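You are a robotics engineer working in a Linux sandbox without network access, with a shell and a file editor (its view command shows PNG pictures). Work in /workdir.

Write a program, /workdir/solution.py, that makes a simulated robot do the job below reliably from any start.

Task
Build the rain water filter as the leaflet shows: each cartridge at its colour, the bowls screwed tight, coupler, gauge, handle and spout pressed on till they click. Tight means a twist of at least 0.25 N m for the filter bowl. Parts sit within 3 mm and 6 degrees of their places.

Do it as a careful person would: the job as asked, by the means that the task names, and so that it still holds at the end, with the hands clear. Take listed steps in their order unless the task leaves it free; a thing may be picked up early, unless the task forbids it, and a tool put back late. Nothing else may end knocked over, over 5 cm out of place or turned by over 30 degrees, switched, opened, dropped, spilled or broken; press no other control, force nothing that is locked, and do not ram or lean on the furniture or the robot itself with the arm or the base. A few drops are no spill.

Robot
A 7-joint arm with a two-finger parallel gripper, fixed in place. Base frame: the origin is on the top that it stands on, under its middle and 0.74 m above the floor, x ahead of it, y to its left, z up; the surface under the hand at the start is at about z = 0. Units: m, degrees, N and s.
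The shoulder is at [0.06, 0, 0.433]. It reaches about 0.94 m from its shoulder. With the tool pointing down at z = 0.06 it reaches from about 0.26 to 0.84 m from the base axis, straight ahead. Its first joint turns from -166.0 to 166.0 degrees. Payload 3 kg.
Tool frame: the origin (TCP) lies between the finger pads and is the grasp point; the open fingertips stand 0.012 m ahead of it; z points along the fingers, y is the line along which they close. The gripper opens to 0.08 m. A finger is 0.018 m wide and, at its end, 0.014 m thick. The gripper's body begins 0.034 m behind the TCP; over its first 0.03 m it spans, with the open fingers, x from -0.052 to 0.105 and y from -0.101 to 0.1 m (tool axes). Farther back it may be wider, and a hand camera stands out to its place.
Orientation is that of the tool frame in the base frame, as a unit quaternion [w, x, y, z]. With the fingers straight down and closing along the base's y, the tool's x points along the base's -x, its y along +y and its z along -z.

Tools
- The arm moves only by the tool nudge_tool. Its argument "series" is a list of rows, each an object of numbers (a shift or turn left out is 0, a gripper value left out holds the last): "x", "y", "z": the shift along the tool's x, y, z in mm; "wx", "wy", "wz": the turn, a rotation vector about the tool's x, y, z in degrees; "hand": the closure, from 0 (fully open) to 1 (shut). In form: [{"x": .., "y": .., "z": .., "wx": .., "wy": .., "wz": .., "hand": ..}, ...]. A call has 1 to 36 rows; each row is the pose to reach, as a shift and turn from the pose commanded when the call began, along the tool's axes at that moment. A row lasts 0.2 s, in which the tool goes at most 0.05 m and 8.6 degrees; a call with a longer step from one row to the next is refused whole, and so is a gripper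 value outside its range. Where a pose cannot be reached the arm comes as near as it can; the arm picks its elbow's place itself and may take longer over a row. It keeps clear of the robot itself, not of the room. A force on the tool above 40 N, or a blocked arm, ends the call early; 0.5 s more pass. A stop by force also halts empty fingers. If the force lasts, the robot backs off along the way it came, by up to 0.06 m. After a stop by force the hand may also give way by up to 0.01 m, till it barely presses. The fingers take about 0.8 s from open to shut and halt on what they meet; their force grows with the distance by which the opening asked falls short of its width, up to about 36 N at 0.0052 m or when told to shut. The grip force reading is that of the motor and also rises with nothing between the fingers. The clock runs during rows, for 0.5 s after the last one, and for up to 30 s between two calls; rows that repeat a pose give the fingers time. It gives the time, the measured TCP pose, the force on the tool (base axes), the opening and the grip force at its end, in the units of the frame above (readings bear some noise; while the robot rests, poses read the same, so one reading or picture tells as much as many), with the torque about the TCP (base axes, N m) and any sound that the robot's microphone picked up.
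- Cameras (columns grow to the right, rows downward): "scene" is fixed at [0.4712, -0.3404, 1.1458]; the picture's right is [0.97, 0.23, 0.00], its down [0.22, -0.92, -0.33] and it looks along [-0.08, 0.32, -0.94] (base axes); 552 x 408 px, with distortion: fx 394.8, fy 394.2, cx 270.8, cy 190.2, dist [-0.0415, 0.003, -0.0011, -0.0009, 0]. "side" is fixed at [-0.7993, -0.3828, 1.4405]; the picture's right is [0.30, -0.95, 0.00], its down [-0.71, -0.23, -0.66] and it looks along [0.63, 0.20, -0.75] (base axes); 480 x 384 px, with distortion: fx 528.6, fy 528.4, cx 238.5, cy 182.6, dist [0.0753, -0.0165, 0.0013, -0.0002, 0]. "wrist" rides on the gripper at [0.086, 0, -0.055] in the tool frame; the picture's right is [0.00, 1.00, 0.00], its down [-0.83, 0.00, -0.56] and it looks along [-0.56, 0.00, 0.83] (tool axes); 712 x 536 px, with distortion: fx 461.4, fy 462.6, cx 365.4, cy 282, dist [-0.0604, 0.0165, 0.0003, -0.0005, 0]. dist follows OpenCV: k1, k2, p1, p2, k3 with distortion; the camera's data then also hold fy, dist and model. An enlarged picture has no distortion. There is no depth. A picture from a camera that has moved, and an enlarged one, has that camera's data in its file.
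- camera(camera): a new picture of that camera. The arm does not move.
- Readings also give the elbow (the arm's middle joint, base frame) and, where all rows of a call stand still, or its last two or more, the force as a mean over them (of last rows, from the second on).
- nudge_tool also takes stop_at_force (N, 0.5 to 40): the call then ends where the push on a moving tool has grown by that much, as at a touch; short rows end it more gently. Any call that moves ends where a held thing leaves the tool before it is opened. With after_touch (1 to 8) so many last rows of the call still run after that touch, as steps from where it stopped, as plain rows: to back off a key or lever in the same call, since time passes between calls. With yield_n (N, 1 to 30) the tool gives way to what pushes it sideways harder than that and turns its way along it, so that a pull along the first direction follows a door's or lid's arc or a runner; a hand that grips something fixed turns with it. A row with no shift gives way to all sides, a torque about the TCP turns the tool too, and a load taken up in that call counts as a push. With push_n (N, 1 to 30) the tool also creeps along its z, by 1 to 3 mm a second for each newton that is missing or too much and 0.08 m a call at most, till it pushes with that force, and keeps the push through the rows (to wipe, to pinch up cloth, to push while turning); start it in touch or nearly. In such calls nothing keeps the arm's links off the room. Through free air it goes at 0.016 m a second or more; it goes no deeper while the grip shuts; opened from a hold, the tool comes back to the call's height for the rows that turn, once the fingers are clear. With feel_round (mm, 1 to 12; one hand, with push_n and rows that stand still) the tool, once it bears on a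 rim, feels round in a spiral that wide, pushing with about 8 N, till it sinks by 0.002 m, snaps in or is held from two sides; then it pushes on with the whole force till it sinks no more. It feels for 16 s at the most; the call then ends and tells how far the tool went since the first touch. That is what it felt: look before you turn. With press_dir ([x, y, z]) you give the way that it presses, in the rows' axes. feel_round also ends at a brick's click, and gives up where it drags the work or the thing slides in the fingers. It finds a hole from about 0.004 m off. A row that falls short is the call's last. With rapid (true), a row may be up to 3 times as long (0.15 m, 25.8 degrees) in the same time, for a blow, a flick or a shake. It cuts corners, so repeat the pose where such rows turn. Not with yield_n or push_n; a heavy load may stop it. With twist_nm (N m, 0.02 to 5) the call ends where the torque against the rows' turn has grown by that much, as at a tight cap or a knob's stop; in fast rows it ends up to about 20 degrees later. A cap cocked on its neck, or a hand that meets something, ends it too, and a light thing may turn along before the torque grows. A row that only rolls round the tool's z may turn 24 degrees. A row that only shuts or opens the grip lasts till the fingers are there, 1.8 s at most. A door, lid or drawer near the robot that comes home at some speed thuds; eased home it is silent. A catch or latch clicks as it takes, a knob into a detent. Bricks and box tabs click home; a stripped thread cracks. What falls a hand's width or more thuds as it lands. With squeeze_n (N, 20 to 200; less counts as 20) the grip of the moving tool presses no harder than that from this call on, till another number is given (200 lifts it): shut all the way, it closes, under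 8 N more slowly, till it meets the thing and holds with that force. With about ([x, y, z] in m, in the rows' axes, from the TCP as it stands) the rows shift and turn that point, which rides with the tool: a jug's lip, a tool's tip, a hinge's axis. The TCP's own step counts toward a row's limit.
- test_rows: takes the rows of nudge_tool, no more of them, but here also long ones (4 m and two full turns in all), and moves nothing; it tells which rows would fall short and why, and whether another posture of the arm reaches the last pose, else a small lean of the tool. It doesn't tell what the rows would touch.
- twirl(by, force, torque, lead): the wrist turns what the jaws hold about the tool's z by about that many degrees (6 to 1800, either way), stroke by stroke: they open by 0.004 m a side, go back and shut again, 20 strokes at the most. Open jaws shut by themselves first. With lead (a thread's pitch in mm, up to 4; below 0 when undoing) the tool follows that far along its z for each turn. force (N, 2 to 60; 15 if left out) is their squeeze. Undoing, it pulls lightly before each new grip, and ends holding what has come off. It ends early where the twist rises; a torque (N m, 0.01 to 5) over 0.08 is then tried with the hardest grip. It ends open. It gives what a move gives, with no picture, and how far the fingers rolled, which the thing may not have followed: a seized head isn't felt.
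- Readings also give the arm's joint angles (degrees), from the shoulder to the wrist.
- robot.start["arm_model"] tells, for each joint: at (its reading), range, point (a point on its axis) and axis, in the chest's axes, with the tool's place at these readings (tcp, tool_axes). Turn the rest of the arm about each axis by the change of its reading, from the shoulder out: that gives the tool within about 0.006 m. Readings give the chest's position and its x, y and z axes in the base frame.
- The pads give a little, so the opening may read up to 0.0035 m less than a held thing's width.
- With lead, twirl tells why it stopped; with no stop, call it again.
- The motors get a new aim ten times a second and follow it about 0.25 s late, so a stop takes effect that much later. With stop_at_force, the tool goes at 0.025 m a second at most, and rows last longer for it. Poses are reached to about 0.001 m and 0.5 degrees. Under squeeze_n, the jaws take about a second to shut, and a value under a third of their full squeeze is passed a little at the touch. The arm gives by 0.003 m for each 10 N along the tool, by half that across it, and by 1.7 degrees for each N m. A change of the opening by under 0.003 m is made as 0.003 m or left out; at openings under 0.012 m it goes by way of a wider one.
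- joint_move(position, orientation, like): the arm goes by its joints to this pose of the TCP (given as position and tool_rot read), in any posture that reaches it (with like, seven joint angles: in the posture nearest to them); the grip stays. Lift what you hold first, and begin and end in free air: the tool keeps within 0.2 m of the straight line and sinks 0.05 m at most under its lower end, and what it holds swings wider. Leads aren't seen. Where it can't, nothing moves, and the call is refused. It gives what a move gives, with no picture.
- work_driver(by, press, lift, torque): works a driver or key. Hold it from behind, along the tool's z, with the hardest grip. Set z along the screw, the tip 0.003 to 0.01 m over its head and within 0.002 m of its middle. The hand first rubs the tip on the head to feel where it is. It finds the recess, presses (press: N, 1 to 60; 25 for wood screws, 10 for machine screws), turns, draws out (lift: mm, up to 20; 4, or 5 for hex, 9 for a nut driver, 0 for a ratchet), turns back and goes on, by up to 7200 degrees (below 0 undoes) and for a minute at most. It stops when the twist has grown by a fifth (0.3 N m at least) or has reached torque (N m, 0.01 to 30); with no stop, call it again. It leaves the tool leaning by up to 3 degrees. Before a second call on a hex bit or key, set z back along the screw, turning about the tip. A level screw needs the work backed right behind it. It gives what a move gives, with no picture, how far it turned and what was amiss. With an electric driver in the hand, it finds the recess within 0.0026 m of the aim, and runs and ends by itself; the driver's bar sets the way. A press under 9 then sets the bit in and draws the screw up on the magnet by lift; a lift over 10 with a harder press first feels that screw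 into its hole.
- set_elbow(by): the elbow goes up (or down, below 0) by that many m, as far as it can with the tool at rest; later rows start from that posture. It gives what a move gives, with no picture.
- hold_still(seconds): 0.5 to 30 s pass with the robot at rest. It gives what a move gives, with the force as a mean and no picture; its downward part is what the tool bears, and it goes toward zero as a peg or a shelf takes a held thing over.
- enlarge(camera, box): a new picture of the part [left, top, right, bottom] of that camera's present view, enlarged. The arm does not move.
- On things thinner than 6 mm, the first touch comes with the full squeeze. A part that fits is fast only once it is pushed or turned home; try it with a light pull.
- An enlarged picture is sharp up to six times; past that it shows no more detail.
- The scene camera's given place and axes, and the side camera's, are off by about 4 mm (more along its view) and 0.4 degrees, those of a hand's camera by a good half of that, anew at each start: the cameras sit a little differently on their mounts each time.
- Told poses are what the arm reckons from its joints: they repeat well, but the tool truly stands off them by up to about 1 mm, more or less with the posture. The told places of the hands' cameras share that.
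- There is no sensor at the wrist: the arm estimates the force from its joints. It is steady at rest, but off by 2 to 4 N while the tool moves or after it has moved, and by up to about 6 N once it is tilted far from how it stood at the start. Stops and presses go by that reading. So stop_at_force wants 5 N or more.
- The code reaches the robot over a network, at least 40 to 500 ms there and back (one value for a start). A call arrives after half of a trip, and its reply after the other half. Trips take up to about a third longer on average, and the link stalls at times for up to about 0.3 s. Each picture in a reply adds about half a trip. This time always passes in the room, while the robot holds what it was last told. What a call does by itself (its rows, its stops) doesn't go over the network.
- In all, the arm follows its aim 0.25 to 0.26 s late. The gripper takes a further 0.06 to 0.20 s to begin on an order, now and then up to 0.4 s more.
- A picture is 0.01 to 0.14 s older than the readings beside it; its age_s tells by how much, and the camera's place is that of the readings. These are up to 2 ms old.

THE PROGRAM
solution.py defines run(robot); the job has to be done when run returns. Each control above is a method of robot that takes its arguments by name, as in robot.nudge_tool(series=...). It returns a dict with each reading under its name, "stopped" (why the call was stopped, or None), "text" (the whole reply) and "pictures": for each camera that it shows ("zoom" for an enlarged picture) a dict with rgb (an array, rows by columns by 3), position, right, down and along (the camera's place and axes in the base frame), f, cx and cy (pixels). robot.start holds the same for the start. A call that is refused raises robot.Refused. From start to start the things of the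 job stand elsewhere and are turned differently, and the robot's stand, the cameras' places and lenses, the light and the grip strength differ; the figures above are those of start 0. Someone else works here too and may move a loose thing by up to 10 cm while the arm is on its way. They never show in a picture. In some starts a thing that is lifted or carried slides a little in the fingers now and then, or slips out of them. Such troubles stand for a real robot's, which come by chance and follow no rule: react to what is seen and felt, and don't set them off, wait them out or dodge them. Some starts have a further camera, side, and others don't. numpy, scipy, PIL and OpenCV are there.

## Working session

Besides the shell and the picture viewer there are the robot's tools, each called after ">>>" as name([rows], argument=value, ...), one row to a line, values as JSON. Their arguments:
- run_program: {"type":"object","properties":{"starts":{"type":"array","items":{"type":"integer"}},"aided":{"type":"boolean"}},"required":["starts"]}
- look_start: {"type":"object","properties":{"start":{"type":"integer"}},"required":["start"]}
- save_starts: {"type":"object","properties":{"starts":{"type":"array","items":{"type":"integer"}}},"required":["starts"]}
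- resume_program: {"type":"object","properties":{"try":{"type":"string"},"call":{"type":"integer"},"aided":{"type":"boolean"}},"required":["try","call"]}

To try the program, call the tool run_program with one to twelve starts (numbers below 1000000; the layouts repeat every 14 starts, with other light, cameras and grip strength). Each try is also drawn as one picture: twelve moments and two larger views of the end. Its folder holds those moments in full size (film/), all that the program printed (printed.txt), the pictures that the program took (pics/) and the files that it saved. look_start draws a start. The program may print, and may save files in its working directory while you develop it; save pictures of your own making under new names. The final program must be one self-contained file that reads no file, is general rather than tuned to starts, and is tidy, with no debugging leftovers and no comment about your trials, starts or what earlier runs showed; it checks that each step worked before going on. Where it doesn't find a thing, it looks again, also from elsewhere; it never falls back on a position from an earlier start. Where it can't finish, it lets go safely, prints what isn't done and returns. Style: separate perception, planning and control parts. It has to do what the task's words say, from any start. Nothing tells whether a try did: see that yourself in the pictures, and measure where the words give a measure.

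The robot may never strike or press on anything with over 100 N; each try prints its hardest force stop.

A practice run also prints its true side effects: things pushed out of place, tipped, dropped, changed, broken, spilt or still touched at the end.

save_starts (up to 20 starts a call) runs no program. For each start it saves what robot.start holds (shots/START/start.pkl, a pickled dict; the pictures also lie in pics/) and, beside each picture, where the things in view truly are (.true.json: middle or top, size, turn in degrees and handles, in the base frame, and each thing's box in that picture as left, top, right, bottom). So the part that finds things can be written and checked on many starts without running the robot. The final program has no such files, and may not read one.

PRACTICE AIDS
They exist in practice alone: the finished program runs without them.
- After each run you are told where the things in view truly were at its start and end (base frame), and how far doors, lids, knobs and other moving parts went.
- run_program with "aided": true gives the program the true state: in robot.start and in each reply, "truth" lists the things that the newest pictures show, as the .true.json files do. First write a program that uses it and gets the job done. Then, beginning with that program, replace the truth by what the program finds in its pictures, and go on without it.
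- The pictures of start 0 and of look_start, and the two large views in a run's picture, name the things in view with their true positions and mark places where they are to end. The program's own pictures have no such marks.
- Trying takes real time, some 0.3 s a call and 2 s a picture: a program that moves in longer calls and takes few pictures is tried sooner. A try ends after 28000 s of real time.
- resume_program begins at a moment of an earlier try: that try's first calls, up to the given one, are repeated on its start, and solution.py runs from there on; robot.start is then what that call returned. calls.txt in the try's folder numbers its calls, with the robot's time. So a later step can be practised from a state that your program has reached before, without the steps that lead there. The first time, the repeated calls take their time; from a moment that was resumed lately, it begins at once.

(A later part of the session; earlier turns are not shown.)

```bash
cd /workdir; cat src/k_job.py src/i_hand.py
```

```text
class Job(Worker):
    """Surveys the table, and builds the parts in as the leaflet orders."""

    TRIES = 12  # setbacks that one seat may have
    SEEN_HOME = 0.004  # a part that is seen to sit higher than this is not home

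    def __init__(self, robot):
        super().__init__(robot)
        self.labels = {}  # the shade of the colour label at each cartridge's seat
        self.begun, self.built = {}, {}  # the parts that are in their seats, and those that are known to be home
        self.felt = set()  # the seats at which the part was felt or heard to go home
        self.setbacks = collections.Counter()

    def sweep(self, radius=0.5, height=0.78, bearings=(-105, -70, -35, 0, 35, 70, 105)):
        """Views straight down from high up, all round the robot's front."""
        views = []
        for angle in sorted(bearings, reverse=self.hand.q[0] > 0):
            out = heading(angle)
            camera = Pose(self.arm.shoulder * (1, 1, 0) + radius * out + height * Z, np.column_stack([np.cross(out, Z), -out, -Z]))
            posture, cost = self.planner().best_posture([camera @ CAMERA.inverse()])
            with contextlib.suppress(Setback):
                if cost < 2.0:
                    self.go(posture)
                    views.append(self.look())
        return views

    def survey(self):
        self.hand.call("nudge_tool", series=self.hand.rows(self.hand.way([self.hand.tool.shifted(0.12 * Z)], 0.03)))
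        views = self.sweep()
        self.cast = colour_cast(views)
        for view in views:
            view.adjust(self.mount, self.cast)
        if not self.scene.find_furniture(views):
            views += self.sweep(0.42, 0.7, (-120, -85, -50, -15, 15, 50, 85, 120))
            if not self.scene.find_furniture(views):
                raise Setback("the manifold, the rack, the block of fittings or the leaflet is not to be seen")
        near = []
        for x in (0.1, -0.1, 0.05, -0.05, 0.0):
            view = self.look_at(self.scene.manifold.pose((x, 0, DECK)), 0.3, near)
            near += [view] if view else []
        self.mount = self.scene.calibrate(near, views)
        self.labels = dict(zip(CARTRIDGE_SEATS, self.scene.label_shades(near)))
        self.scene.find_parts(views + near)
        self.search()

    def confirm(self):
        """Looks from near by at the parts that far views have left in doubt, and drops those that are not there."""
        for part in [thing for thing in self.scene.things if thing.doubtful]:
            view = self.look_at(part.centre, 0.27) if part.doubtful else None
            for thing in [thing for thing in self.scene.things if view and thing.doubtful]:
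                if thing is part or (self.scene.in_sight(view.pose, thing) and view.pixel_size(thing.centre) < 0.0008):
                    self.scene.confirm(view, thing)

    def search_about(self, place, distances):
        views = []
        for distance in distances:
            view = self.look_at(place, distance, views) if self.scene.missing() else None
            if view:
                views.append(view)
                self.scene.refresh(views)
        self.confirm()

    def search(self):
        """Looks for the parts that are missing: about where they were lost, then from high up, then place by place."""
        self.confirm()
        while self.scene.lost_at:
            self.search_about(self.scene.lost_at.pop(), (0.36, 0.42))
        if self.scene.missing():
            self.scene.refresh(self.sweep())
            self.confirm()
        places = np.array([self.arm.shoulder * (1, 1, 0) + radius * heading(angle)
                           for radius, step in ((0.25, 45), (0.5, 30), (0.75, 22)) for angle in range(-135, 136, step)])
        for place in places[self.scene.on_table(places, 0.0)]:
            self.search_about(place, (0.42,))

    def place_of(self, seat):
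        place = self.scene.manifold.pose @ seat.pose
        return swivelled(SPOUT, place) if seat.kind is SPOUT else place

    def goal_of(self, seat):
        """The pose in which a part is let go at its seat."""
        return self.place_of(seat).shifted(Z * seat.proud)

    def locator(self, seat, pose):
        """What tells from views where a pose at a seat lies."""
        under = self.built[CARTRIDGE_SEATS[PLUG_SEATS.index(seat)]] if seat.kind is PLUG else self.scene.manifold
        return lambda views: self.scene.correction(views, under, pose.p, self.held) @ pose

    def part_for(self, seat):
        """The loose part for a seat: the cartridge of its colour, or else the one that is nearest."""
        if seat.kind in self.scene.missing():
            self.search()
        loose = [thing for thing in self.scene.of(seat.kind) if not thing.fixed]
        if not loose or (seat.kind is CARTRIDGE and CARTRIDGE in self.scene.missing()):
            raise Setback("it is not to be found")
        if seat.kind is CARTRIDGE:
            seats = sorted((other for other in self.labels if other not in self.built), key=self.labels.get)
            return sorted(loose, key=lambda thing: thing.shade)[seats.index(seat)]
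        if self.held in loose:
            return self.held
        loose.sort(key=lambda thing: np.linalg.norm(thing.centre - self.place_of(seat).p))
        return loose[self.setbacks[seat] // 3 % len(loose)]

    def set_aside(self):
        """Puts the held part on the table."""
        station = self.planner().put_down(self.grasp)
        if station is None:
            raise Setback("there is no way to put it down")
        self.put_down(station)

    def draw_out(self, part, seat):
        """Draws a small part that the hand cannot get at into the open; tells whether there was a way to."""
        for rake in self.scene.of(COUPLER):
            transfer = self.planner(part).raking(self.goal_of(seat), rake)
            if transfer:
                self.pick(rake, transfer.pick)
                self.rake(part, transfer.place)
                return True
        return False

    def clear_pockets(self):
        """Moves the small parts into the open that would be hard to get at by the time of their turn."""
        for seat, before in ((PLUG_SEATS[1], CARTRIDGE_SEATS), (STRAINER_SEAT, BOWL_SEATS)):
            later = self.scene.with_things([Thing(other.kind, self.place_of(other), True) for other in before])
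            for part in self.scene.of(seat.kind):
                if Planner(self.arm, later, part, self.shunned).next_transfer(self.goal_of(seat))[1] > 5.5:
                    if self.held:
                        self.set_aside()
                    planner = self.planner(part)
                    transfer = planner.to_table(part.kind.rests[0], 4.0)
                    if transfer:
                        self.pick(part, transfer.pick)
                        self.put_down(transfer.place)
                    else:
                        self.draw_out(part, seat)

    def bring(self, seat):
        """Gets the part for a seat into the fingers, by way of the table if need be; returns the station at the seat."""
        goal = self.goal_of(seat)
        for _ in range(4):
            part = self.part_for(seat)
            if self.held:
                station = self.held is part and self.planner().reach([self.grasp], part.kind.alike(goal))
                if station and station.cost < 6 and self.strikes < 3:
                    return station
                self.set_aside()
            transfer, _ = self.planner(part).next_transfer(goal)
            if transfer is None:
                if part.kind in (PLUG, STRAINER) and self.draw_out(part, seat):
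                    raise Setback("it had to be drawn into the open first")
                raise Setback("the hand cannot get at it")
            self.pick(part, transfer.pick)
            if np.linalg.norm(transfer.place.pose.p - goal.p) < 1e-6:
                return transfer.place
            self.put_down(transfer.place)
        raise Setback("it does not come upright")

    def is_home(self, seat):
        """Whether the part in a seat was felt or heard to go home, and is seen there. It is lost if no view shows it."""
        part, place, views, heights = self.begun[seat], self.place_of(seat), [], []
        for attempt in range(3):
            view = self.look_at(place(part.kind.shape.centre), 0.22, views) if attempt else self.look()
            views += [view] if view else []
            height = view and self.scene.height_at(view, part, place, seat.depth)
            heights += [] if height is None else [max(height, 0.0)]
            if heights and (min(heights) < self.SEEN_HOME or seat not in self.felt):
                break
        if not heights:
            self.felt.discard(seat)
            self.scene.lose(self.begun.pop(seat), part.centre)
            raise Setback("it is not at its seat")
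        part.pose = place.shifted(Z * min(heights))
        return seat in self.felt and min(heights) < self.SEEN_HOME

    def set_in(self, seat):
        """Brings a part to its seat; tells whether that has made it fast, as far as the hand can feel or hear."""
        station = self.bring(seat)
        part, locate = self.held, self.locator(seat, self.goal_of(seat))
        try:
            if seat.kind is SEAL:
                self.hang_seal(station, locate)
                return False
            return self.insert(seat, station, locate) and seat.kind is not BOWL
        finally:
            if self.held is None and part in self.scene.things:
                part.pose, part.fixed, self.begun[seat] = self.goal_of(seat), True, part

    def make_fast(self, seat):
        """Presses or screws home the part that sits in a seat; tells whether the hand felt or heard it get there."""
        part, place = self.begun[seat], self.place_of(seat)
        planner = self.planner(part)
        if seat.kind is SEAL:
            station = planner.reach(SEAL_PRESSES, SEAL.alike(place))
        elif seat.kind is BOWL:
            station = planner.screwing(place)
        else:
            station = planner.reach([grasp for grasp in grasps(part.kind) if grasp.pitch < 61], part.kind.alike(part.pose))
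        if station is None:
            raise Setback("the hand cannot get at it in its seat")
        locate = self.locator(seat, station.pose)
        self.shunned.append(station.posture)
        if seat.kind is SEAL:
            return self.press_seal(seat, station, locate)
        return self.screw(station, locate) if seat.kind is BOWL else self.press_again(seat, part, station, locate)

    def build(self, seat):
        """Builds a part in at a seat. One that will not go home is taken out and set in anew."""
        if seat in self.begun and seat not in self.felt and seat.kind is not SEAL and self.setbacks[seat] % 3 == 2:
            self.begun.pop(seat).fixed = False
        if seat not in self.begun and self.set_in(seat):
            self.felt.add(seat)
        if not self.is_home(seat):
            if self.held:
                self.set_aside()
            if self.make_fast(seat):
                self.felt.add(seat)
            if not self.is_home(seat):
                raise Setback("it is not yet home")
        self.built[seat] = self.begun.pop(seat)
        self.built[seat].pose = self.place_of(seat)

    def open_seats(self):
        return [seat for step in LEAFLET for seat in step if seat not in self.built]

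    def next_seat(self):
        """The seat to do now: in the leaflet's first open step, the bosses near the robot first."""
        step = next(step for step in LEAFLET if any(seat not in self.built for seat in step))
        seats = [seat for seat in step if seat not in self.built]
        if len(step) == len(BOSS_X):
            seats.sort(key=lambda seat: np.linalg.norm((self.place_of(seat).p - self.arm.shoulder)[:2]))
        return min(seats, key=lambda seat: self.setbacks[seat] // 5)

    def attempt(self, name, action, *arguments):
        """Tries a step; after a setback the hand is back in free air."""
        try:
            action(*arguments)
            return True
        except Setback as setback:
            print(f"{name}: {setback}")
            self.strikes += 1
            with contextlib.suppress(Setback):
                self.retreat()
                self.check_hold()
            return False

    def work(self):
        if not self.labels:
            if not any(self.attempt("survey", self.survey) for _ in range(3)):
                return
            any(self.attempt("clearing", self.clear_pockets) for _ in range(4))
        while self.open_seats():
            seat = self.next_seat()
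            if self.attempt(seat.name, self.build, seat):
                self.shunned.clear()
            else:
                self.setbacks[seat] += 1
                if self.setbacks[seat] >= self.TRIES:
                    break

    def finish(self):
        """Puts down what is still held, leaves the hand clear, and tells what is not done."""
        for _ in range(3):
            if self.held:
                self.attempt("putting down", self.set_aside)
        self.attempt("withdrawing", self.retreat)
        undone = [seat.name for seat in self.open_seats()]
        print("Not done: " + ", ".join(undone) if undone else "The filter is built.")


def run(robot):
    job = Job(robot)
    try:
        job.work()
    finally:
        job.finish()
# ======================================================================================
# Control: the robot's calls, the handling of one part, and the job as a whole
# ======================================================================================

class Setback(Exception):
    """A step has not gone as planned."""


class Refusal(Setback):
    """The robot has refused a call."""


class Hand:
    """The robot's calls, with its last readings and the sounds that it has heard."""

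    GIVE_ALONG, GIVE_ACROSS = 0.0003, 0.00015  # how far the arm yields to each newton
    TOUCH, BUMP = 6.0, 11.0  # forces that end a move

    def __init__(self, robot):
        self.robot, self.reading, self.sounds = robot, robot.start, []

    def call(self, name, **arguments):
        try:
            reply = getattr(self.robot, name)(**arguments)
        except self.robot.Refused as refused:
            raise Refusal(f"{name} was refused: {refused}") from refused
        if "joint angles" in reply:
            self.reading = reply
        if reply.get("heard"):
            self.sounds.append(str(reply["heard"]))
        return reply

    @property
    def tool(self):
        return Pose.of_reading(self.reading)

    @property
    def q(self):
        return np.array(self.reading["joint angles"], float)

    @property
    def gap(self):
        return self.reading["finger_gap"]

    @property
    def force(self):
        return np.array(self.reading["ft_force"], float)

    def heard(self, *sounds):
        return any(sound in heard for sound in sounds for heard in self.sounds)

    def rows(self, poses, origin=None):
        back = (origin or self.tool).inverse()
        return [dict(zip(("x", "y", "z", "wx", "wy", "wz"), map(float, [*(1000 * step.p), *rotation_vector(step.R)])))
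                for step in (back @ pose for pose in poses)]

    def way(self, poses, length, angle=6.0):
        return [pose for start, end in zip([self.tool, *poses], poses) for pose in start.line_to(end, length, angle)]

    def can_follow(self, *poses):
        return not self.call("test_rows", series=self.rows(self.way(poses, 0.03, 15)[:36])).get("would fall short")

    def move(self, *poses, guard=BUMP, length=0.008):
        """Goes straight through some poses and stops at a rise in force; tells whether it got there."""
        way = self.way(poses, length)
        for first in range(0, len(way), 34):
            some = way[first:first + 34]
            if self.call("nudge_tool", series=self.rows(some + some[-1:]), stop_at_force=guard)["stopped"]:
                return False
        distance, angle = self.tool.gap_to(poses[-1])
        return distance < 0.002 + guard * self.GIVE_ALONG and angle < 2.5

    def swing(self, arm, goal, halvings=2):
        """Goes to a posture by the joints, in pieces short enough for their way to be known."""
        start = self.q
        pieces = int(np.abs(goal - start)[:6].max() / 55) + 1
        for q in np.linspace(start, goal, pieces + 1)[1:]:
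            pose = arm.tool(q)
            try:
                reply = self.call("joint_move", position=pose.p.tolist(), orientation=pose.quaternion(), like=q.tolist())
            except Refusal:
                if not (halvings and all(self.swing(arm, stop, halvings - 1) for stop in ((self.q + q) / 2, q))):
                    return False
            else:
                if reply["stopped"]:
                    raise Setback(f"the arm stopped on its way: {reply['stopped']}")
        return True

    def open_to(self, gap):
        if abs(gap - self.gap) > 0.0015:
            self.call("nudge_tool", series=[{"hand": float(1 - gap / JAW_RANGE)}])

    def shut(self, squeeze=200.0):
        self.call("nudge_tool", series=[{"hand": 1.0}] * 3, squeeze_n=squeeze)

    def give(self, force):
        """How far the arm yields to a force."""
        axis = self.tool.axis
        return self.GIVE_ACROSS * force + (self.GIVE_ALONG - self.GIVE_ACROSS) * axis * (axis @ force)

    def shift(self, by):
        """A short, slow shift of the aim, for work in touch."""
        self.call("nudge_tool", series=self.rows(self.way([self.tool.shifted(by)], 0.0011) + [self.tool.shifted(by)]))

    def press(self, free, limit, floor, done=lambda: False):
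        """Presses straight down till the push stays at a limit, it is done, or the tool is at a floor.

        The force is reckoned from its reading in free air. Sideways force is given way to.
        """
        for _ in range(24):
            load, height = self.force - free, self.tool.p[2]
            if done() or height < floor:
                break
            sideways = load * (1, 1, 0) * max(1 - 3.0 / max(np.linalg.norm(load[:2]), 1e-6), 0)
            more = np.clip(limit + 1.0 - load[2], 0, 10)
            self.shift(self.give(0.7 * sideways - more * Z) if load[2] > 3 or load[2] + more > limit
                       else self.give(0.7 * sideways) - 0.002 * Z)
            if load[2] > limit - 3 and height - self.tool.p[2] < 0.0002:
                break

    def relax(self, free):
        """Takes the load off the tool."""
        for _ in range(3):
            if np.linalg.norm(self.force - free) > 4.0:
                self.shift(self.give(0.85 * (self.force - free)))

    def twist(self, start, axle, angle, lead=0.0, **stops):
        """Turns the aim from a pose clockwise about an upright axle, sinking by a lead each turn; tells if it was stopped."""
        arc = [start.turned(turn(Z, -part), axle).shifted(-Z * lead * part / 360) for part in steps(0, angle, 5.0)[1:]]
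        return bool(self.call("nudge_tool", series=self.rows(arc, start), **stops)["stopped"])

    def picture(self):
        height, width = 536, 712
        return self.call("enlarge", camera="wrist", box=[0, 0, width, height])["pictures"]["zoom"]
```

```bash
cd /workdir; cat src/j_work.py
```

```text
class Worker:
    """Looks at things, and picks, carries and places one part at a time."""

    def __init__(self, robot):
        self.hand, self.arm, self.scene = Hand(robot), Arm(robot.start), Scene()
        self.mount, self.cast = Pose(), (0.05, -0.005)
        self.held, self.grasp = None, None  # the part in the fingers, and how it sits there
        self.strikes = 0  # the setbacks since the fingers last shut on something
        self.way_back = []  # tool poses that lead back to free air
        self.shunned = []

    def planner(self, part=None):
        return Planner(self.arm, self.scene, part or self.held, self.shunned)

    def look(self):
        if self.held:
            self.held.pose = self.hand.tool @ self.grasp.pose.inverse()
        return View(self.hand.picture(), self.mount, self.cast, [(fingers(round(1000 * self.hand.gap)), self.hand.tool)])

    def go(self, posture):
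        """Goes through free air to a posture."""
        carried = hand_points()
        if self.held:
            carried = np.concatenate([carried, self.grasp.pose.inverse()(self.held.kind.shape.points(0.012))])
        planner = self.planner()
        for attempt in range(3):
            stops = planner.route(self.hand.q, posture, carried, direct=attempt == 0)
            if stops is None:
                break
            if all(self.hand.swing(self.arm, stop) for stop in stops):
                return self.check_hold()
        self.shunned.append(posture)
        raise Setback("no way there")

    def look_at(self, point, distance, seen_from=()):
        """A view of a point from about a distance, or None if the arm cannot get one."""
        for reach in (1.0, 1.25, 1.6):
            posture = self.planner().viewpoint(point, reach * distance, self.hand.q, [view.pose for view in seen_from])
            if posture is not None:
                with contextlib.suppress(Setback):
                    self.go(posture)
                    return self.look()
        return None

    def enter(self, station):
        """Goes to the top of a station, and makes sure that the arm can get down from there."""
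        self.go(station.posture)
        self.way_back = [station.top]
        if not self.hand.can_follow(station.above if self.held else station.aside, station.tool, *station.work):
            self.shunned.append(station.posture)
            raise Setback("the arm cannot get down there")

    def advance(self, *poses):
        """Moves among the things, where nothing should be met."""
        arrived = self.hand.move(*poses)
        self.check_hold()
        if not arrived:
            self.shunned.append(self.hand.q)
            raise Setback("something is in the way")

    def retreat(self):
        way, self.way_back = self.way_back, []
        if way and not self.hand.move(*way, guard=25.0, length=0.012):
            self.hand.move(self.hand.tool.shifted(Z * max(way[-1].p[2] - self.hand.tool.p[2], 0.01)), guard=25.0)

    def check_hold(self):
        if self.held and self.hand.gap < 0.4 * self.grasp.width:
            part, self.held = self.held, None
            self.scene.lose(part, self.hand.tool.p * (1, 1, 0))
            raise Setback("it has slipped out of the fingers")

    def sight(self, part, station, views):
        """The station for the part as some views show it, the newest last."""
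        views = [view for view in views if self.scene.shows(view, part)]
        if not views:
            return station
        pose = self.scene.find_again(views, part, len(views) == 1)
        if pose is None:
            self.scene.lose(part, part.centre)
            raise Setback("it is not where it was")
        part.pose = pose
        pose = part.kind.nearest(pose, station.pose)
        distance, angle = pose.gap_to(station.pose)
        tool, grasp = pose @ station.grasp.pose, station.grasp
        if distance > 0.012 or angle > 12 or (distance > 0.002 and np.isinf(self.planner(part).hand_costs(
                tool.R[None], tool.p[None], grasp.opening, min(grasp.slack, PICK_SLACK))[0])):
            raise Setback("it lies otherwise than it seemed")
        return station.at(pose)

    def grip(self, part, station):
        """Shuts the fingers on the part, which they centre between them."""
        grasp = station.grasp
        self.hand.shut()
        if not 0.7 * grasp.width - 0.001 < self.hand.gap < grasp.width + 0.003:
            gap = self.hand.gap
            self.hand.open_to(grasp.opening)
            self.shunned.append(self.hand.q)
            raise Setback(f"the fingers closed to {1000 * gap:.0f} mm")
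        off = station.tool.inverse()(self.hand.tool.p)
        self.held, self.grasp, self.strikes = part, grasp.moved_to(grasp.pose @ Pose(off * (1, 0, 1))), 0

    def pick(self, part, station):
        """Takes the part and lifts it to free air."""
        grasp = station.grasp
        self.hand.open_to(grasp.opening)
        if not any(self.scene.in_sight(pose @ CAMERA, part) for pose in (station.top, station.aside.shifted(0.04 * Z))):
            view = self.look_at(part.centre, 0.25)
            station = self.sight(part, station, [view] if view else [])
        self.enter(station)
        first = self.look()
        station = self.sight(part, station, [first])
        tips = station.aside(fingers(round(1000 * grasp.opening)).corners)[:, 2].min()
        clear = np.clip(part.pose(part.kind.shape.corners)[:, 2].max() + 0.012 - tips, 0.03, station.rise)
        self.advance(station.top, station.aside.shifted(clear * Z))
        station = self.sight(part, station, [first, self.look()])
        self.way_back = [station.aside, station.top]
        if grasp.slack:
            self.advance(station.aside.shifted(clear * Z), station.tool.shifted(0.005 * Z))
            if not self.hand.move(station.tool.shifted(-0.0005 * Z), guard=Hand.TOUCH, length=0.001):
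                self.hand.shift(0.0003 * Z)
        else:
            self.advance(station.aside.shifted(clear * Z), station.aside, station.tool)
        self.grip(part, station)
        part.fixed, self.way_back = False, [station.above, station.top]
        self.hand.move(station.tool.shifted(0.022 * Z), guard=32.0)
        self.retreat()
        self.check_hold()

    def look_at_held(self):
        """A view, from which the held part's place in the fingers is brought up to date."""
        view, tool, part = self.look(), self.hand.tool, self.held
        fit = fit_held(view, part, tool)
        if fit.support > Scene.LIKELY:
            part.pose = fit.pose
            self.grasp = self.grasp.moved_to(fit.pose.inverse() @ tool)
        view.hand.append(part.body)
        return view

    def hover(self, station, height, locate):
        """Brings the held part to a height over its goal, which views locate; returns the station as corrected."""
        self.enter(station)
        views, planned = [], station
        for attempt in range(5):
            views.append(self.look_at_held())
            goal = self.held.kind.nearest(locate(views[-2:]), planned.pose)
            station = planned.at(goal, self.grasp.in_line_with(planned.grasp, self.held.kind))
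            distance, angle = station.tool.gap_to(planned.tool)
            if distance > 0.015 or angle > 10:
                raise Setback("it has shifted in the fingers")
            aim = station.tool.shifted(Z * min(height, station.rise))
            self.way_back = [station.above, station.top]
            distance, angle = self.hand.tool.gap_to(aim)
            self.advance(*[station.above] * (attempt == 0), aim)
            if attempt and distance < 0.0015 and angle < 1.2:
                break
        return station

    def release(self, station, opening=None):
        """Lets go of the held part where it is, and goes back to free air."""
        part, tool = self.held, self.hand.tool
        part.pose, self.held = tool @ self.grasp.pose.inverse(), None
        self.hand.open_to(opening or self.grasp.opening)
        self.way_back = [tool.ahead(-station.back), tool.ahead(-station.back).shifted(Z * station.rise)]
        self.retreat()

    def put_down(self, station):
        """Sets the held part on the table."""
        part = self.held
        station = self.hover(station, 0.015, lambda views: station.pose)
        free = self.hand.force
        self.hand.move(station.tool.shifted(-0.003 * Z), guard=Hand.TOUCH, length=0.001)
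        self.check_hold()
        if self.hand.tool.p[2] > station.tool.p[2] + 0.006:
            raise Setback("the place on the table is taken")
        self.hand.relax(free)
        self.release(station)
        part.pose = station.pose

    def rake(self, part, station):
        """Cages a small part in the bore of the held coupler and draws it along the station's work."""
        def locate(views):
            fit = self.scene.fit_resting(views, part.kind, part.pose, (part, self.held))
            part.pose = fit.pose if fit.support > Scene.SURE else part.pose
            return station.pose.shifted(part.centre - centre)

        centre = part.centre
        entry = self.hover(station, 0.0, locate)
        way = [entry.tool.shifted(pose.p - station.tool.p) for pose in station.work]
        way_in, way_out = way[:len(way) // 2], way[len(way) // 2:]
        for pose in way_in + way_out[:1]:
            self.way_back.insert(0, self.hand.tool)
            self.advance(pose)
        self.hand.move(*way_out[1:], length=0.004)
        part.pose = part.pose.shifted((self.hand.tool.p - way_out[0].p) * (1, 1, 0))
        left = way_in[:int(np.argmin([pose.gap_to(self.hand.tool)[0] for pose in way_out[::-1]]))]
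        self.way_back = [self.hand.tool.shifted(Z * (RAKE_ABOVE + RAKE_BELOW)), *left[::-1], entry.tool, entry.above]
        self.retreat()
        self.check_hold()

    def come_to(self, station, kind, locate, height=0.0):
        """Brings the open hand to a height over a station at the manifold; returns the station as corrected."""
        self.hand.open_to(station.grasp.opening)
        self.enter(station)
        station = station.at(kind.nearest(locate([self.look()]), station.pose))
        self.way_back = [station.aside, station.top]
        self.advance(station.top, station.aside.shifted(height * Z), station.tool.shifted(height * Z))
        return station

    def clicked(self):
        return self.hand.heard("snap", "click")

    def drive_home(self, seat, home, free):
        """Presses till the tool is at a height, with a click if the seat has one; tells whether that came about."""
        done = False
        for push in seat.pushes:
            if not done:
                self.hand.press(free, push, home - 0.006, lambda: self.clicked() and self.hand.tool.p[2] < home + 0.001)
                done = self.clicked() if seat.clicks else self.hand.tool.p[2] < home + 0.002
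        self.hand.relax(free)
        return done

    def insert(self, seat, station, locate):
        """Sets the held part into its seat and presses it home; tells whether it is felt or heard to be there."""
        depth = seat.depth - seat.proud
        station = self.hover(station, depth + 0.008, locate)
        hand, home, free = self.hand, station.tool.p[2], self.hand.force
        entered = home + depth - 0.0025
        hand.sounds.clear()
        hand.move(station.tool.shifted(-0.002 * Z), guard=Hand.TOUCH, length=0.001)
        self.check_hold()
        if hand.tool.p[2] > entered:
            hand.press(free, min(seat.pushes[0], 10.0), entered)
        if hand.tool.p[2] > entered:
            hand.call("nudge_tool", series=[{}] * 3, push_n=max(0.8 * seat.pushes[0], 8.0), feel_round=4.0,
                      press_dir=(-Z @ hand.tool.R).tolist())
            self.check_hold()
            self.look_at_held()
            off = self.held.pose.p - station.pose.p
            if not self.clicked() and (hand.tool.p[2] > entered + 0.0005 or np.linalg.norm(off[:2]) > 0.005):
                hand.relax(free)
                raise Setback("it does not go in")
        done = self.drive_home(seat, home, free)
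        if seat.clicks and not done:
            raise Setback("it does not click")
        self.release(station)
        return done

    def press_again(self, seat, part, station, locate):
        """Grips a part that may sit high in its seat and presses it hard; tells whether it is felt or heard to be home."""
        station = self.come_to(station, part.kind, locate)
        self.grip(part, station)
        free = self.hand.force
        self.hand.sounds.clear()
        self.hand.press(free, seat.pushes[-1], station.tool.p[2] - seat.depth, self.clicked)
        self.hand.relax(free)
        self.release(station)
        return self.clicked() or not seat.clicks

    def hang_seal(self, station, locate):
        """Sets the held seal on top of its boss, and lets it go so that it hangs round the boss."""
        station = self.hover(station, 0.026, locate)
        free = self.hand.force
        self.hand.move(station.tool.shifted(-0.003 * Z), guard=Hand.TOUCH, length=0.001)
        self.check_hold()
        if self.hand.tool.p[2] > station.tool.p[2] + 0.005:
            raise Setback("it does not get down to the boss")
        self.hand.relax(free)
        self.release(station, 0.009)

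    def press_seal(self, seat, station, locate):
        """Slides a seal down its boss with the fingertips; tells whether they got down to its seat."""
        station = self.come_to(station, SEAL, locate, seat.depth + 0.006)
        free = self.hand.force
        self.hand.move(station.tool.shifted(-0.001 * Z), guard=Hand.TOUCH, length=0.001)
        done = self.drive_home(seat, station.tool.p[2], free)
        self.way_back = [station.above, station.top]
        self.retreat()
        return done

    def tighten(self, axle):
        """Turns the gripped bowl on by single degrees; tells whether it then stands against a firm twist."""
        self.hand.shut()
        for _ in range(14):
            self.hand.twist(self.hand.tool, axle, 1.2)
            if self.hand.reading["torque"][2] > TIGHT:
                return True
        return False

    def screw(self, station, locate):
        """Turns a bowl down its thread with a light grip, stroke by stroke; tells whether it has come tight."""
        hand, stroke, tight = self.hand, 15 * len(station.work), False
        station = self.come_to(station, BOWL, locate)
        axle = station.pose.p
        for _ in range(1400 // stroke):
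            if hand.tool.gap_to(station.tool)[0] > 0.0008:
                self.advance(station.tool)
            hand.shut(20.0)
            if abs(hand.gap - station.grasp.width) > 0.004:
                hand.open_to(station.grasp.opening)
                raise Setback("the fingers do not find the bowl")
            tight = hand.twist(station.tool, axle, stroke, THREAD_PITCH, twist_nm=0.5) and self.tighten(axle)
            angle = station.tool.gap_to(hand.tool)[1]
            hand.open_to(station.grasp.opening)
            hand.twist(station.tool.turned(turn(Z, -angle), axle), axle, -angle, THREAD_PITCH)
            if tight:
                break
        self.retreat()
        return tight
```

```bash
cd /workdir; sed -n 1,270p src/h_plan.py
```

```text
# ======================================================================================
# Planning: free space, grasps, postures and routes
# ======================================================================================

class Space:
    """The tops of all things as height maps, grown sideways by a few margins."""

    CELL, CORNER, CELLS = 0.002, np.array([-0.6, -1.2]), (1200, 1000)
    MARGINS = np.array([0.002, 0.004, 0.008, 0.014, 0.024, 0.036])

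    def __init__(self, scene, but=()):
        heights = np.zeros(self.CELLS, np.float32)
        if scene.table is not None:  # far beyond the table's edge, anything may stand
            heights[:] = 2.0
            cv2.fillConvexPoly(heights, np.int32(self.cells(scene.table)[::-1]).T, 0.0)
            cv2.circle(heights, self.cells(np.zeros(3))[::-1], int(0.64 / self.CELL), 0.0, -1)
        cv2.circle(heights, self.cells(POLE)[::-1], int(0.05 / self.CELL), 2.0, -1)
        for thing in scene.things:
            if thing not in but:
                points = thing.pose(thing.kind.shape.points(0.0014))
                np.maximum.at(heights, self.cells(points), points[:, 2].astype(np.float32))
        self.maps = []
        for growth in np.diff(self.MARGINS, prepend=0):
            size = 2 * round(growth / self.CELL) + 1
            heights = cv2.dilate(heights, cv2.getStructuringElement(cv2.MORPH_ELLIPSE, (size, size)))
            self.maps.append(heights)

    def cells(self, points):
        return tuple(np.clip((points[..., axis] - float(self.CORNER[axis])) / self.CELL + 0.5, 0,
                             self.CELLS[1 - axis] - 1).astype(np.int32) for axis in (1, 0))

    def sunk(self, points, level):
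        """How deep the deepest of some points (..., n, 3) lies in the things, grown by a margin."""
        return (self.maps[level][self.cells(points)] - points[..., 2]).max(-1)

    def room(self, points, above=1.0):
        """The greatest margin that sets of points (m, n, 3) keep sideways, and a share of it above things."""
        rows, columns = self.cells(points)
        cells, heights = rows * self.CELLS[1] + columns, points[..., 2]
        room, free = np.zeros(len(points)), np.arange(len(points))
        for tops, margin in zip(self.maps, self.MARGINS):
            free = free[(heights[free] - tops.take(cells[free])).min(1) > above * margin]
            room[free] = margin
        return room


def placed(points, R, p):
    """Points (n, 3) at each of many poses: (m, n, 3)."""
    return np.float32(points) @ np.float32(R).transpose(0, 2, 1) + np.float32(p)[:, None]


def stacked(poses):
    return np.array([pose.R for pose in poses]), np.array([pose.p for pose in poses])


def narrowness(room, least, weight):
    """A cost that grows as the room shrinks, and is infinite below the least."""
    return np.where(room < least, np.inf, weight / np.maximum(room, least) - weight / Space.MARGINS[-1])


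class Grasp:
    """A way to hold or touch a part: the tool's pose in the part's frame, and the width between the fingers.

    The slack is how far the fingertips may reach below the tops of things that they are meant to touch at a seat.
    """

    def __init__(self, pose, width, cost=0.0, opening=None, slack=0.0, carries=True):
        self.pose, self.width, self.cost, self.slack, self.carries = pose, width, cost, slack, carries
        self.opening = min(round(0.008 + 1.1 * width, 3), JAW_RANGE) if opening is None else opening
        self.pitch = angle_between(pose.axis, -Z)

    def moved_to(self, pose):
        return Grasp(pose, self.width, self.cost, self.opening, self.slack)

    def in_line_with(self, other, kind):
        """This grasp, in the frame of that twin of the part in which it is most like another."""
        return self.moved_to(kind.nearest(self.pose.inverse(), other.pose.inverse()).inverse())


def tips_at(point, pitch):
    """The tool's pose, pitched from straight down, that has the lowest edge of its fingertips at a point."""
    R = turn(Y, 180 + pitch)
    return Pose(point - R @ (-0.009 * np.sign(pitch), 0, FINGER_TIP), R)


# A seal is taken by its wall, so that it stays round, and pressed down by two fingers astride the boss.
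SEAL_GRASPS = [Grasp(tips_at(np.array([0.003 * np.sign(pitch), side * 0.027, 0]), pitch), 0.0046, abs(pitch) / 15, slack=0.022)
               for side in (-1, 1) for pitch in (0, -15, 15)]
SEAL_PRESSES = [Grasp(tips_at(0.0045 * Z, pitch), 0.052, opening=0.052, slack=0.022, carries=False)
                for pitch in range(-45, 46, 15)]
BOWL_TURNS = [Grasp(Pose(0.113 * Z, turn(Y, 180 + pitch)), 0.0586, abs(pitch) / 20, opening=0.068, carries=False)
              for pitch in range(-45, 46, 15)]
PICK_SLACK = 0.003
RAKE_ABOVE, RAKE_BELOW = 0.006, 0.012  # where the coupler's mouth is, from the top of a part, as it comes and as it draws


def pinches(kind, start, end, width, R):
    """(cost, pose) for the tool axes R, with a grip's line between the pads and the hand clear of the part."""
    line = np.linspace(start, end, 15) / 1000
    length, found = np.linalg.norm(line[-1] - line[0]), []
    for back in (0.0, 0.003, 0.006, 0.010):
        x, _, z = np.moveaxis((line - line[:, None]) @ R + back * Z, -1, 0)
        pinched = length * ((np.abs(x) < 0.008) & (z > -0.005) & (z < FINGER_TIP)).mean(1)
        costs = 1 - pinched / min(length, 0.016) + 20 * np.linalg.norm(line - line.mean(0), axis=1) + 25 * back
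        for index in np.argsort(costs + 9 * (pinched < min(0.006, 0.6 * length)))[:8]:
            pose = Pose(line[index], R).ahead(-back)
            tips = pose(fingers(round(width + 1.5)).points(0.003))
            if (pinched[index] >= min(0.006, 0.6 * length) and kind.shape.distance(pose(HAND.points(0.008))).min() > 0.003
                    and kind.shape.distance(np.concatenate([tips, tips - 0.0012 * Z])).min() > 0.0003):
                found.append((costs[index] + 4.0 * (kind is SPOUT and foot_hidden(kind, pose, width)), pose))
                break
    return found


def foot_hidden(kind, tool, width):
    """Whether the hand's camera would see next to nothing of the lower end of a part that is held from a pose."""
    points, normals, _ = kind.shape.surface(0.004)
    camera = tool @ CAMERA
    points = points[(points[:, 2] < 0.045) & (((camera.p - points) * normals).sum(1) > 0)]
    seen = (np.abs(unit(points - camera.p) @ camera.R[:, 1]) < 0.47) & ~kind.shape.hides(points, camera.p)
    back = tool.inverse()
    return (seen & ~fingers(round(width)).hides(back(points), back(camera.p))).sum() < 0.4 * len(points) - 1


@functools.cache
def grasps(kind):
    """The grasps of a part: its grips at every pitch at which the hand stays clear of it."""
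    if kind is SEAL:
        return SEAL_GRASPS
    found = []
    for (start, end, width, closings, grip_cost), pitch in itertools.product(GRIPS[kind], range(-165, 181, 15)):
        for closing in closings[:1 if kind.round else None]:
            for cost, pose in pinches(kind, start, end, width, turn(Z, closing) @ turn(Y, 180 + pitch)):
                found += [Grasp(Pose(R=turn(Z, other - closing)) @ pose, width / 1000, grip_cost + cost)
                          for other in (closings if kind.round else [closing])]
    return found


def swivelled(kind, pose):
    """A pose, turned about its axis by the least that keeps the part off the arm's foot."""
    poses = (pose @ Pose(R=turn(Z, angle)) for angle in sorted(range(-45, 46, 5), key=abs))
    return next((other for other in poses
                 if np.linalg.norm(other(kind.shape.points(0.004)) - FOOT, axis=1).min() > FOOT_RADIUS + 0.007), pose)


class Station:
    """A tool pose among the things, with ways down to it from a posture in free air.

    The empty hand comes by way of the pose aside, a hand that holds the part by way of the pose above.
    The work is what the tool does there: further poses that it goes through.
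    """

    def __init__(self, grasp, pose, back=0.0, rise=0.0, work=()):
        self.grasp, self.pose, self.back, self.rise, self.work = grasp, pose, back, rise, list(work)
        self.tool = pose @ grasp.pose
        self.aside, self.above = self.tool.ahead(-back), self.tool.shifted(Z * rise)
        self.top = self.aside.shifted(Z * rise)
        self.posture, self.cost = None, np.inf

    def at(self, pose, grasp=None):
        """The same station for the part at another pose."""
        station = Station(grasp or self.grasp, pose, self.back, self.rise)
        station.posture = self.posture
        return station


class Transfer:
    """One pick and one place of a part with the same grasp."""

    def __init__(self, pick, place):
        self.pick, self.place = pick, place
        self.cost = pick.grasp.cost + pick.cost + place.cost


class Options:
    """The tool poses of some grasps (rows) at some poses of a part (columns), with their costs as far as known.

    The moves are those that the tool is to make from there, as transforms of the base frame.
    """

    def __init__(self, planner, some_grasps, poses, wanted=True, moves=(), slack=np.inf):
        self.planner, self.grasps, self.poses, self.moves = planner, some_grasps, poses, moves
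        (grasp_R, grasp_p), (part_R, part_p) = stacked([grasp.pose for grasp in some_grasps]), stacked(poses)
        self.R, self.p = part_R @ grasp_R[:, None], np.einsum("pij,gj->gpi", part_R, grasp_p) + part_p
        openings = np.array([grasp.opening for grasp in some_grasps])
        self.hand_costs = np.zeros(self.p.shape[:2]) + np.where(wanted, 0.0, np.inf).reshape(-1, 1)
        slack = min(some_grasps[0].slack, slack)
        for move, opening in itertools.product([Pose(), *moves], np.unique(openings)):
            some = (openings == opening)[:, None] & (self.hand_costs < np.inf)
            costs = planner.hand_costs(move.R @ self.R[some], move(self.p[some]), opening, slack)
            self.hand_costs[some] = np.maximum(self.hand_costs[some], costs)
        self.costs, self.stations = self.hand_costs.copy(), {}

    def best(self, row):
        """The cheapest station of a grasp if that is settled; else one more of them is worked out."""
        cell = row, self.costs[row].argmin()
        if cell in self.stations:
            return self.stations[cell]
        station = self.stations[cell] = self.planner.station(self.grasps[row], self.poses[cell[1]], self.moves)
        alike = ((self.R * self.R[cell]).sum((2, 3)) > 2.9) & (np.linalg.norm(self.p - self.p[cell], axis=-1) < 0.03)
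        self.costs[alike] = np.maximum(self.costs, self.hand_costs + 0.9 * min(station.cost, 4.0))[alike]
        station.cost += self.hand_costs[cell]
        for known, other in self.stations.items():
            self.costs[known] = other.cost
        return None


def cheapest(options, limit=14.0):
    """The stations, one from each set of options, that share a grasp and cost the least; or None."""
    own = np.array([grasp.cost for grasp in options[0].grasps])
    for _ in range(150):
        totals = own + sum(some.costs.min(1) for some in options)
        if totals.min() > limit:
            break
        stations = list(itertools.takewhile(bool, (some.best(totals.argmin()) for some in options)))
        if len(stations) == len(options):
            return stations
    return None


class Planner:
    """Chooses grasps, postures and routes in the scene as it is now. The part in question is no obstacle."""

    def __init__(self, arm, scene, part=None, shunned=(), ignored=None):
        self.arm, self.scene, self.part, self.space = arm, scene, part, Space(scene, (part, ignored))
        self.shunned = shunned  # postures that have failed
        self.random = scene.random
        self.free_air = 0.15 if scene.of(SPOUT) else 0.2  # no thing in an unknown place is this high
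        ball = unit(np.array([v for v in itertools.product((-1, -0.4, 0, 0.4, 1), repeat=3) if max(map(abs, v)) == 1]))
        self.ball = ball[ball[:, 2] < 0.1][::2]

    def arm_room(self, q, tool_points):
        """The room that the links keep from the things, and the wrist and points on the tool from the robot itself."""
        origins, rotations = self.arm.frames(q)
        middles = np.stack([origins[:, link] + rotations[:, link] @ np.array(middle) / 1000 for link, middle, _ in ARM_BALLS], 1)
        radii = np.array([radius for _, _, radius in ARM_BALLS]) / 1000
        room = self.space.room((middles[:, :, None] + radii[:, None, None] * self.ball).reshape(len(q), -1, 3))
        points = np.float32(np.hstack([placed(tool_points, rotations[:, -1], origins[:, -1]), middles[:, WRIST_BALLS]]))
        radii = np.concatenate([np.zeros(len(tool_points)), radii[WRIST_BALLS]])
        room = np.minimum(room, (np.linalg.norm(points - FOOT, axis=-1) - radii).min(1) - FOOT_RADIUS)
        shoulder, axle = origins[:, 0], 0.07 * rotations[:, 1, :, 2]
        for start, end, radius in ((shoulder - 0.25 * Z, shoulder, 0.06), (shoulder - axle, shoulder + axle, 0.058),
                                   (shoulder, origins[:, 2], 0.06)):
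            arms, span = points - np.float32(start[:, None]), np.float32(end - start)[:, None]
            share = np.clip((arms * span).sum(-1, keepdims=True) / (span * span).sum(-1, keepdims=True), 0, 1)
            room = np.minimum(room, (np.linalg.norm(arms - share * span, axis=-1) - radii).min(1) - radius - SELF_MARGIN)
        return room

    def posture_costs(self, q):
        """Low for an upright elbow, a plain wrist, and joints well inside their ranges."""
        margin = self.arm.margin(q)
        straight_wrist = np.maximum(1 - np.abs(q[:, 5]) / 20, 0) * np.abs(np.sin(np.radians(q[:, 4])))
        costs = ((np.abs(q[:, 2]) + np.abs(q[:, 4])) / 150 + np.maximum(12 - margin, 0) ** 2 / 60 + straight_wrist
                 + np.maximum(50 - q[:, 3], 0) ** 2 / 200 + np.maximum(-45 - q[:, 1], 0) / 20)
        for failed in self.shunned:
            costs += 2 * np.maximum(1 - np.abs(q - failed).max(1) / 40, 0)
        return np.where(margin > 2.5, costs, np.inf)

    def hand_costs(self, R, p, gap, slack=0.0):
        """What tilt and narrowness cost at tool poses; infinite where the hand does not fit."""
        costs = 1.2 * (1 + R[:, 2, 2]) + 0.006 * np.degrees(np.arccos(np.clip(-R[:, 2, 2], -1, 1))) + 3 * np.abs(R[:, 2, 1])
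        wrist = np.linalg.norm(p - R[:, :, 2] * self.arm.FLANGE.p[2] - self.arm.shoulder, axis=1)
        costs[(R[:, 2, 2] > 0.1) | (np.abs(R[:, 2, 1]) > 0.55) | (wrist > 0.8)] = np.inf
        jaws = fingers(round(1000 * gap))
        for points, lift, above, least, weight in ((HAND.points(0.04), 0.0, 0.7, 0.004, 0.0),
                                                   (jaws.points(0.004), slack, 0.0, 0.002, 0.005),
                                                   (HAND.points(0.008), 0.0, 0.7, 0.004, 0.005)):
            some = np.flatnonzero(costs < np.inf)
            for chunk in np.array_split(some, 1 + len(some) // 200):
                room = self.space.room(placed(points, R[chunk], p[chunk] + lift * Z), above)
```

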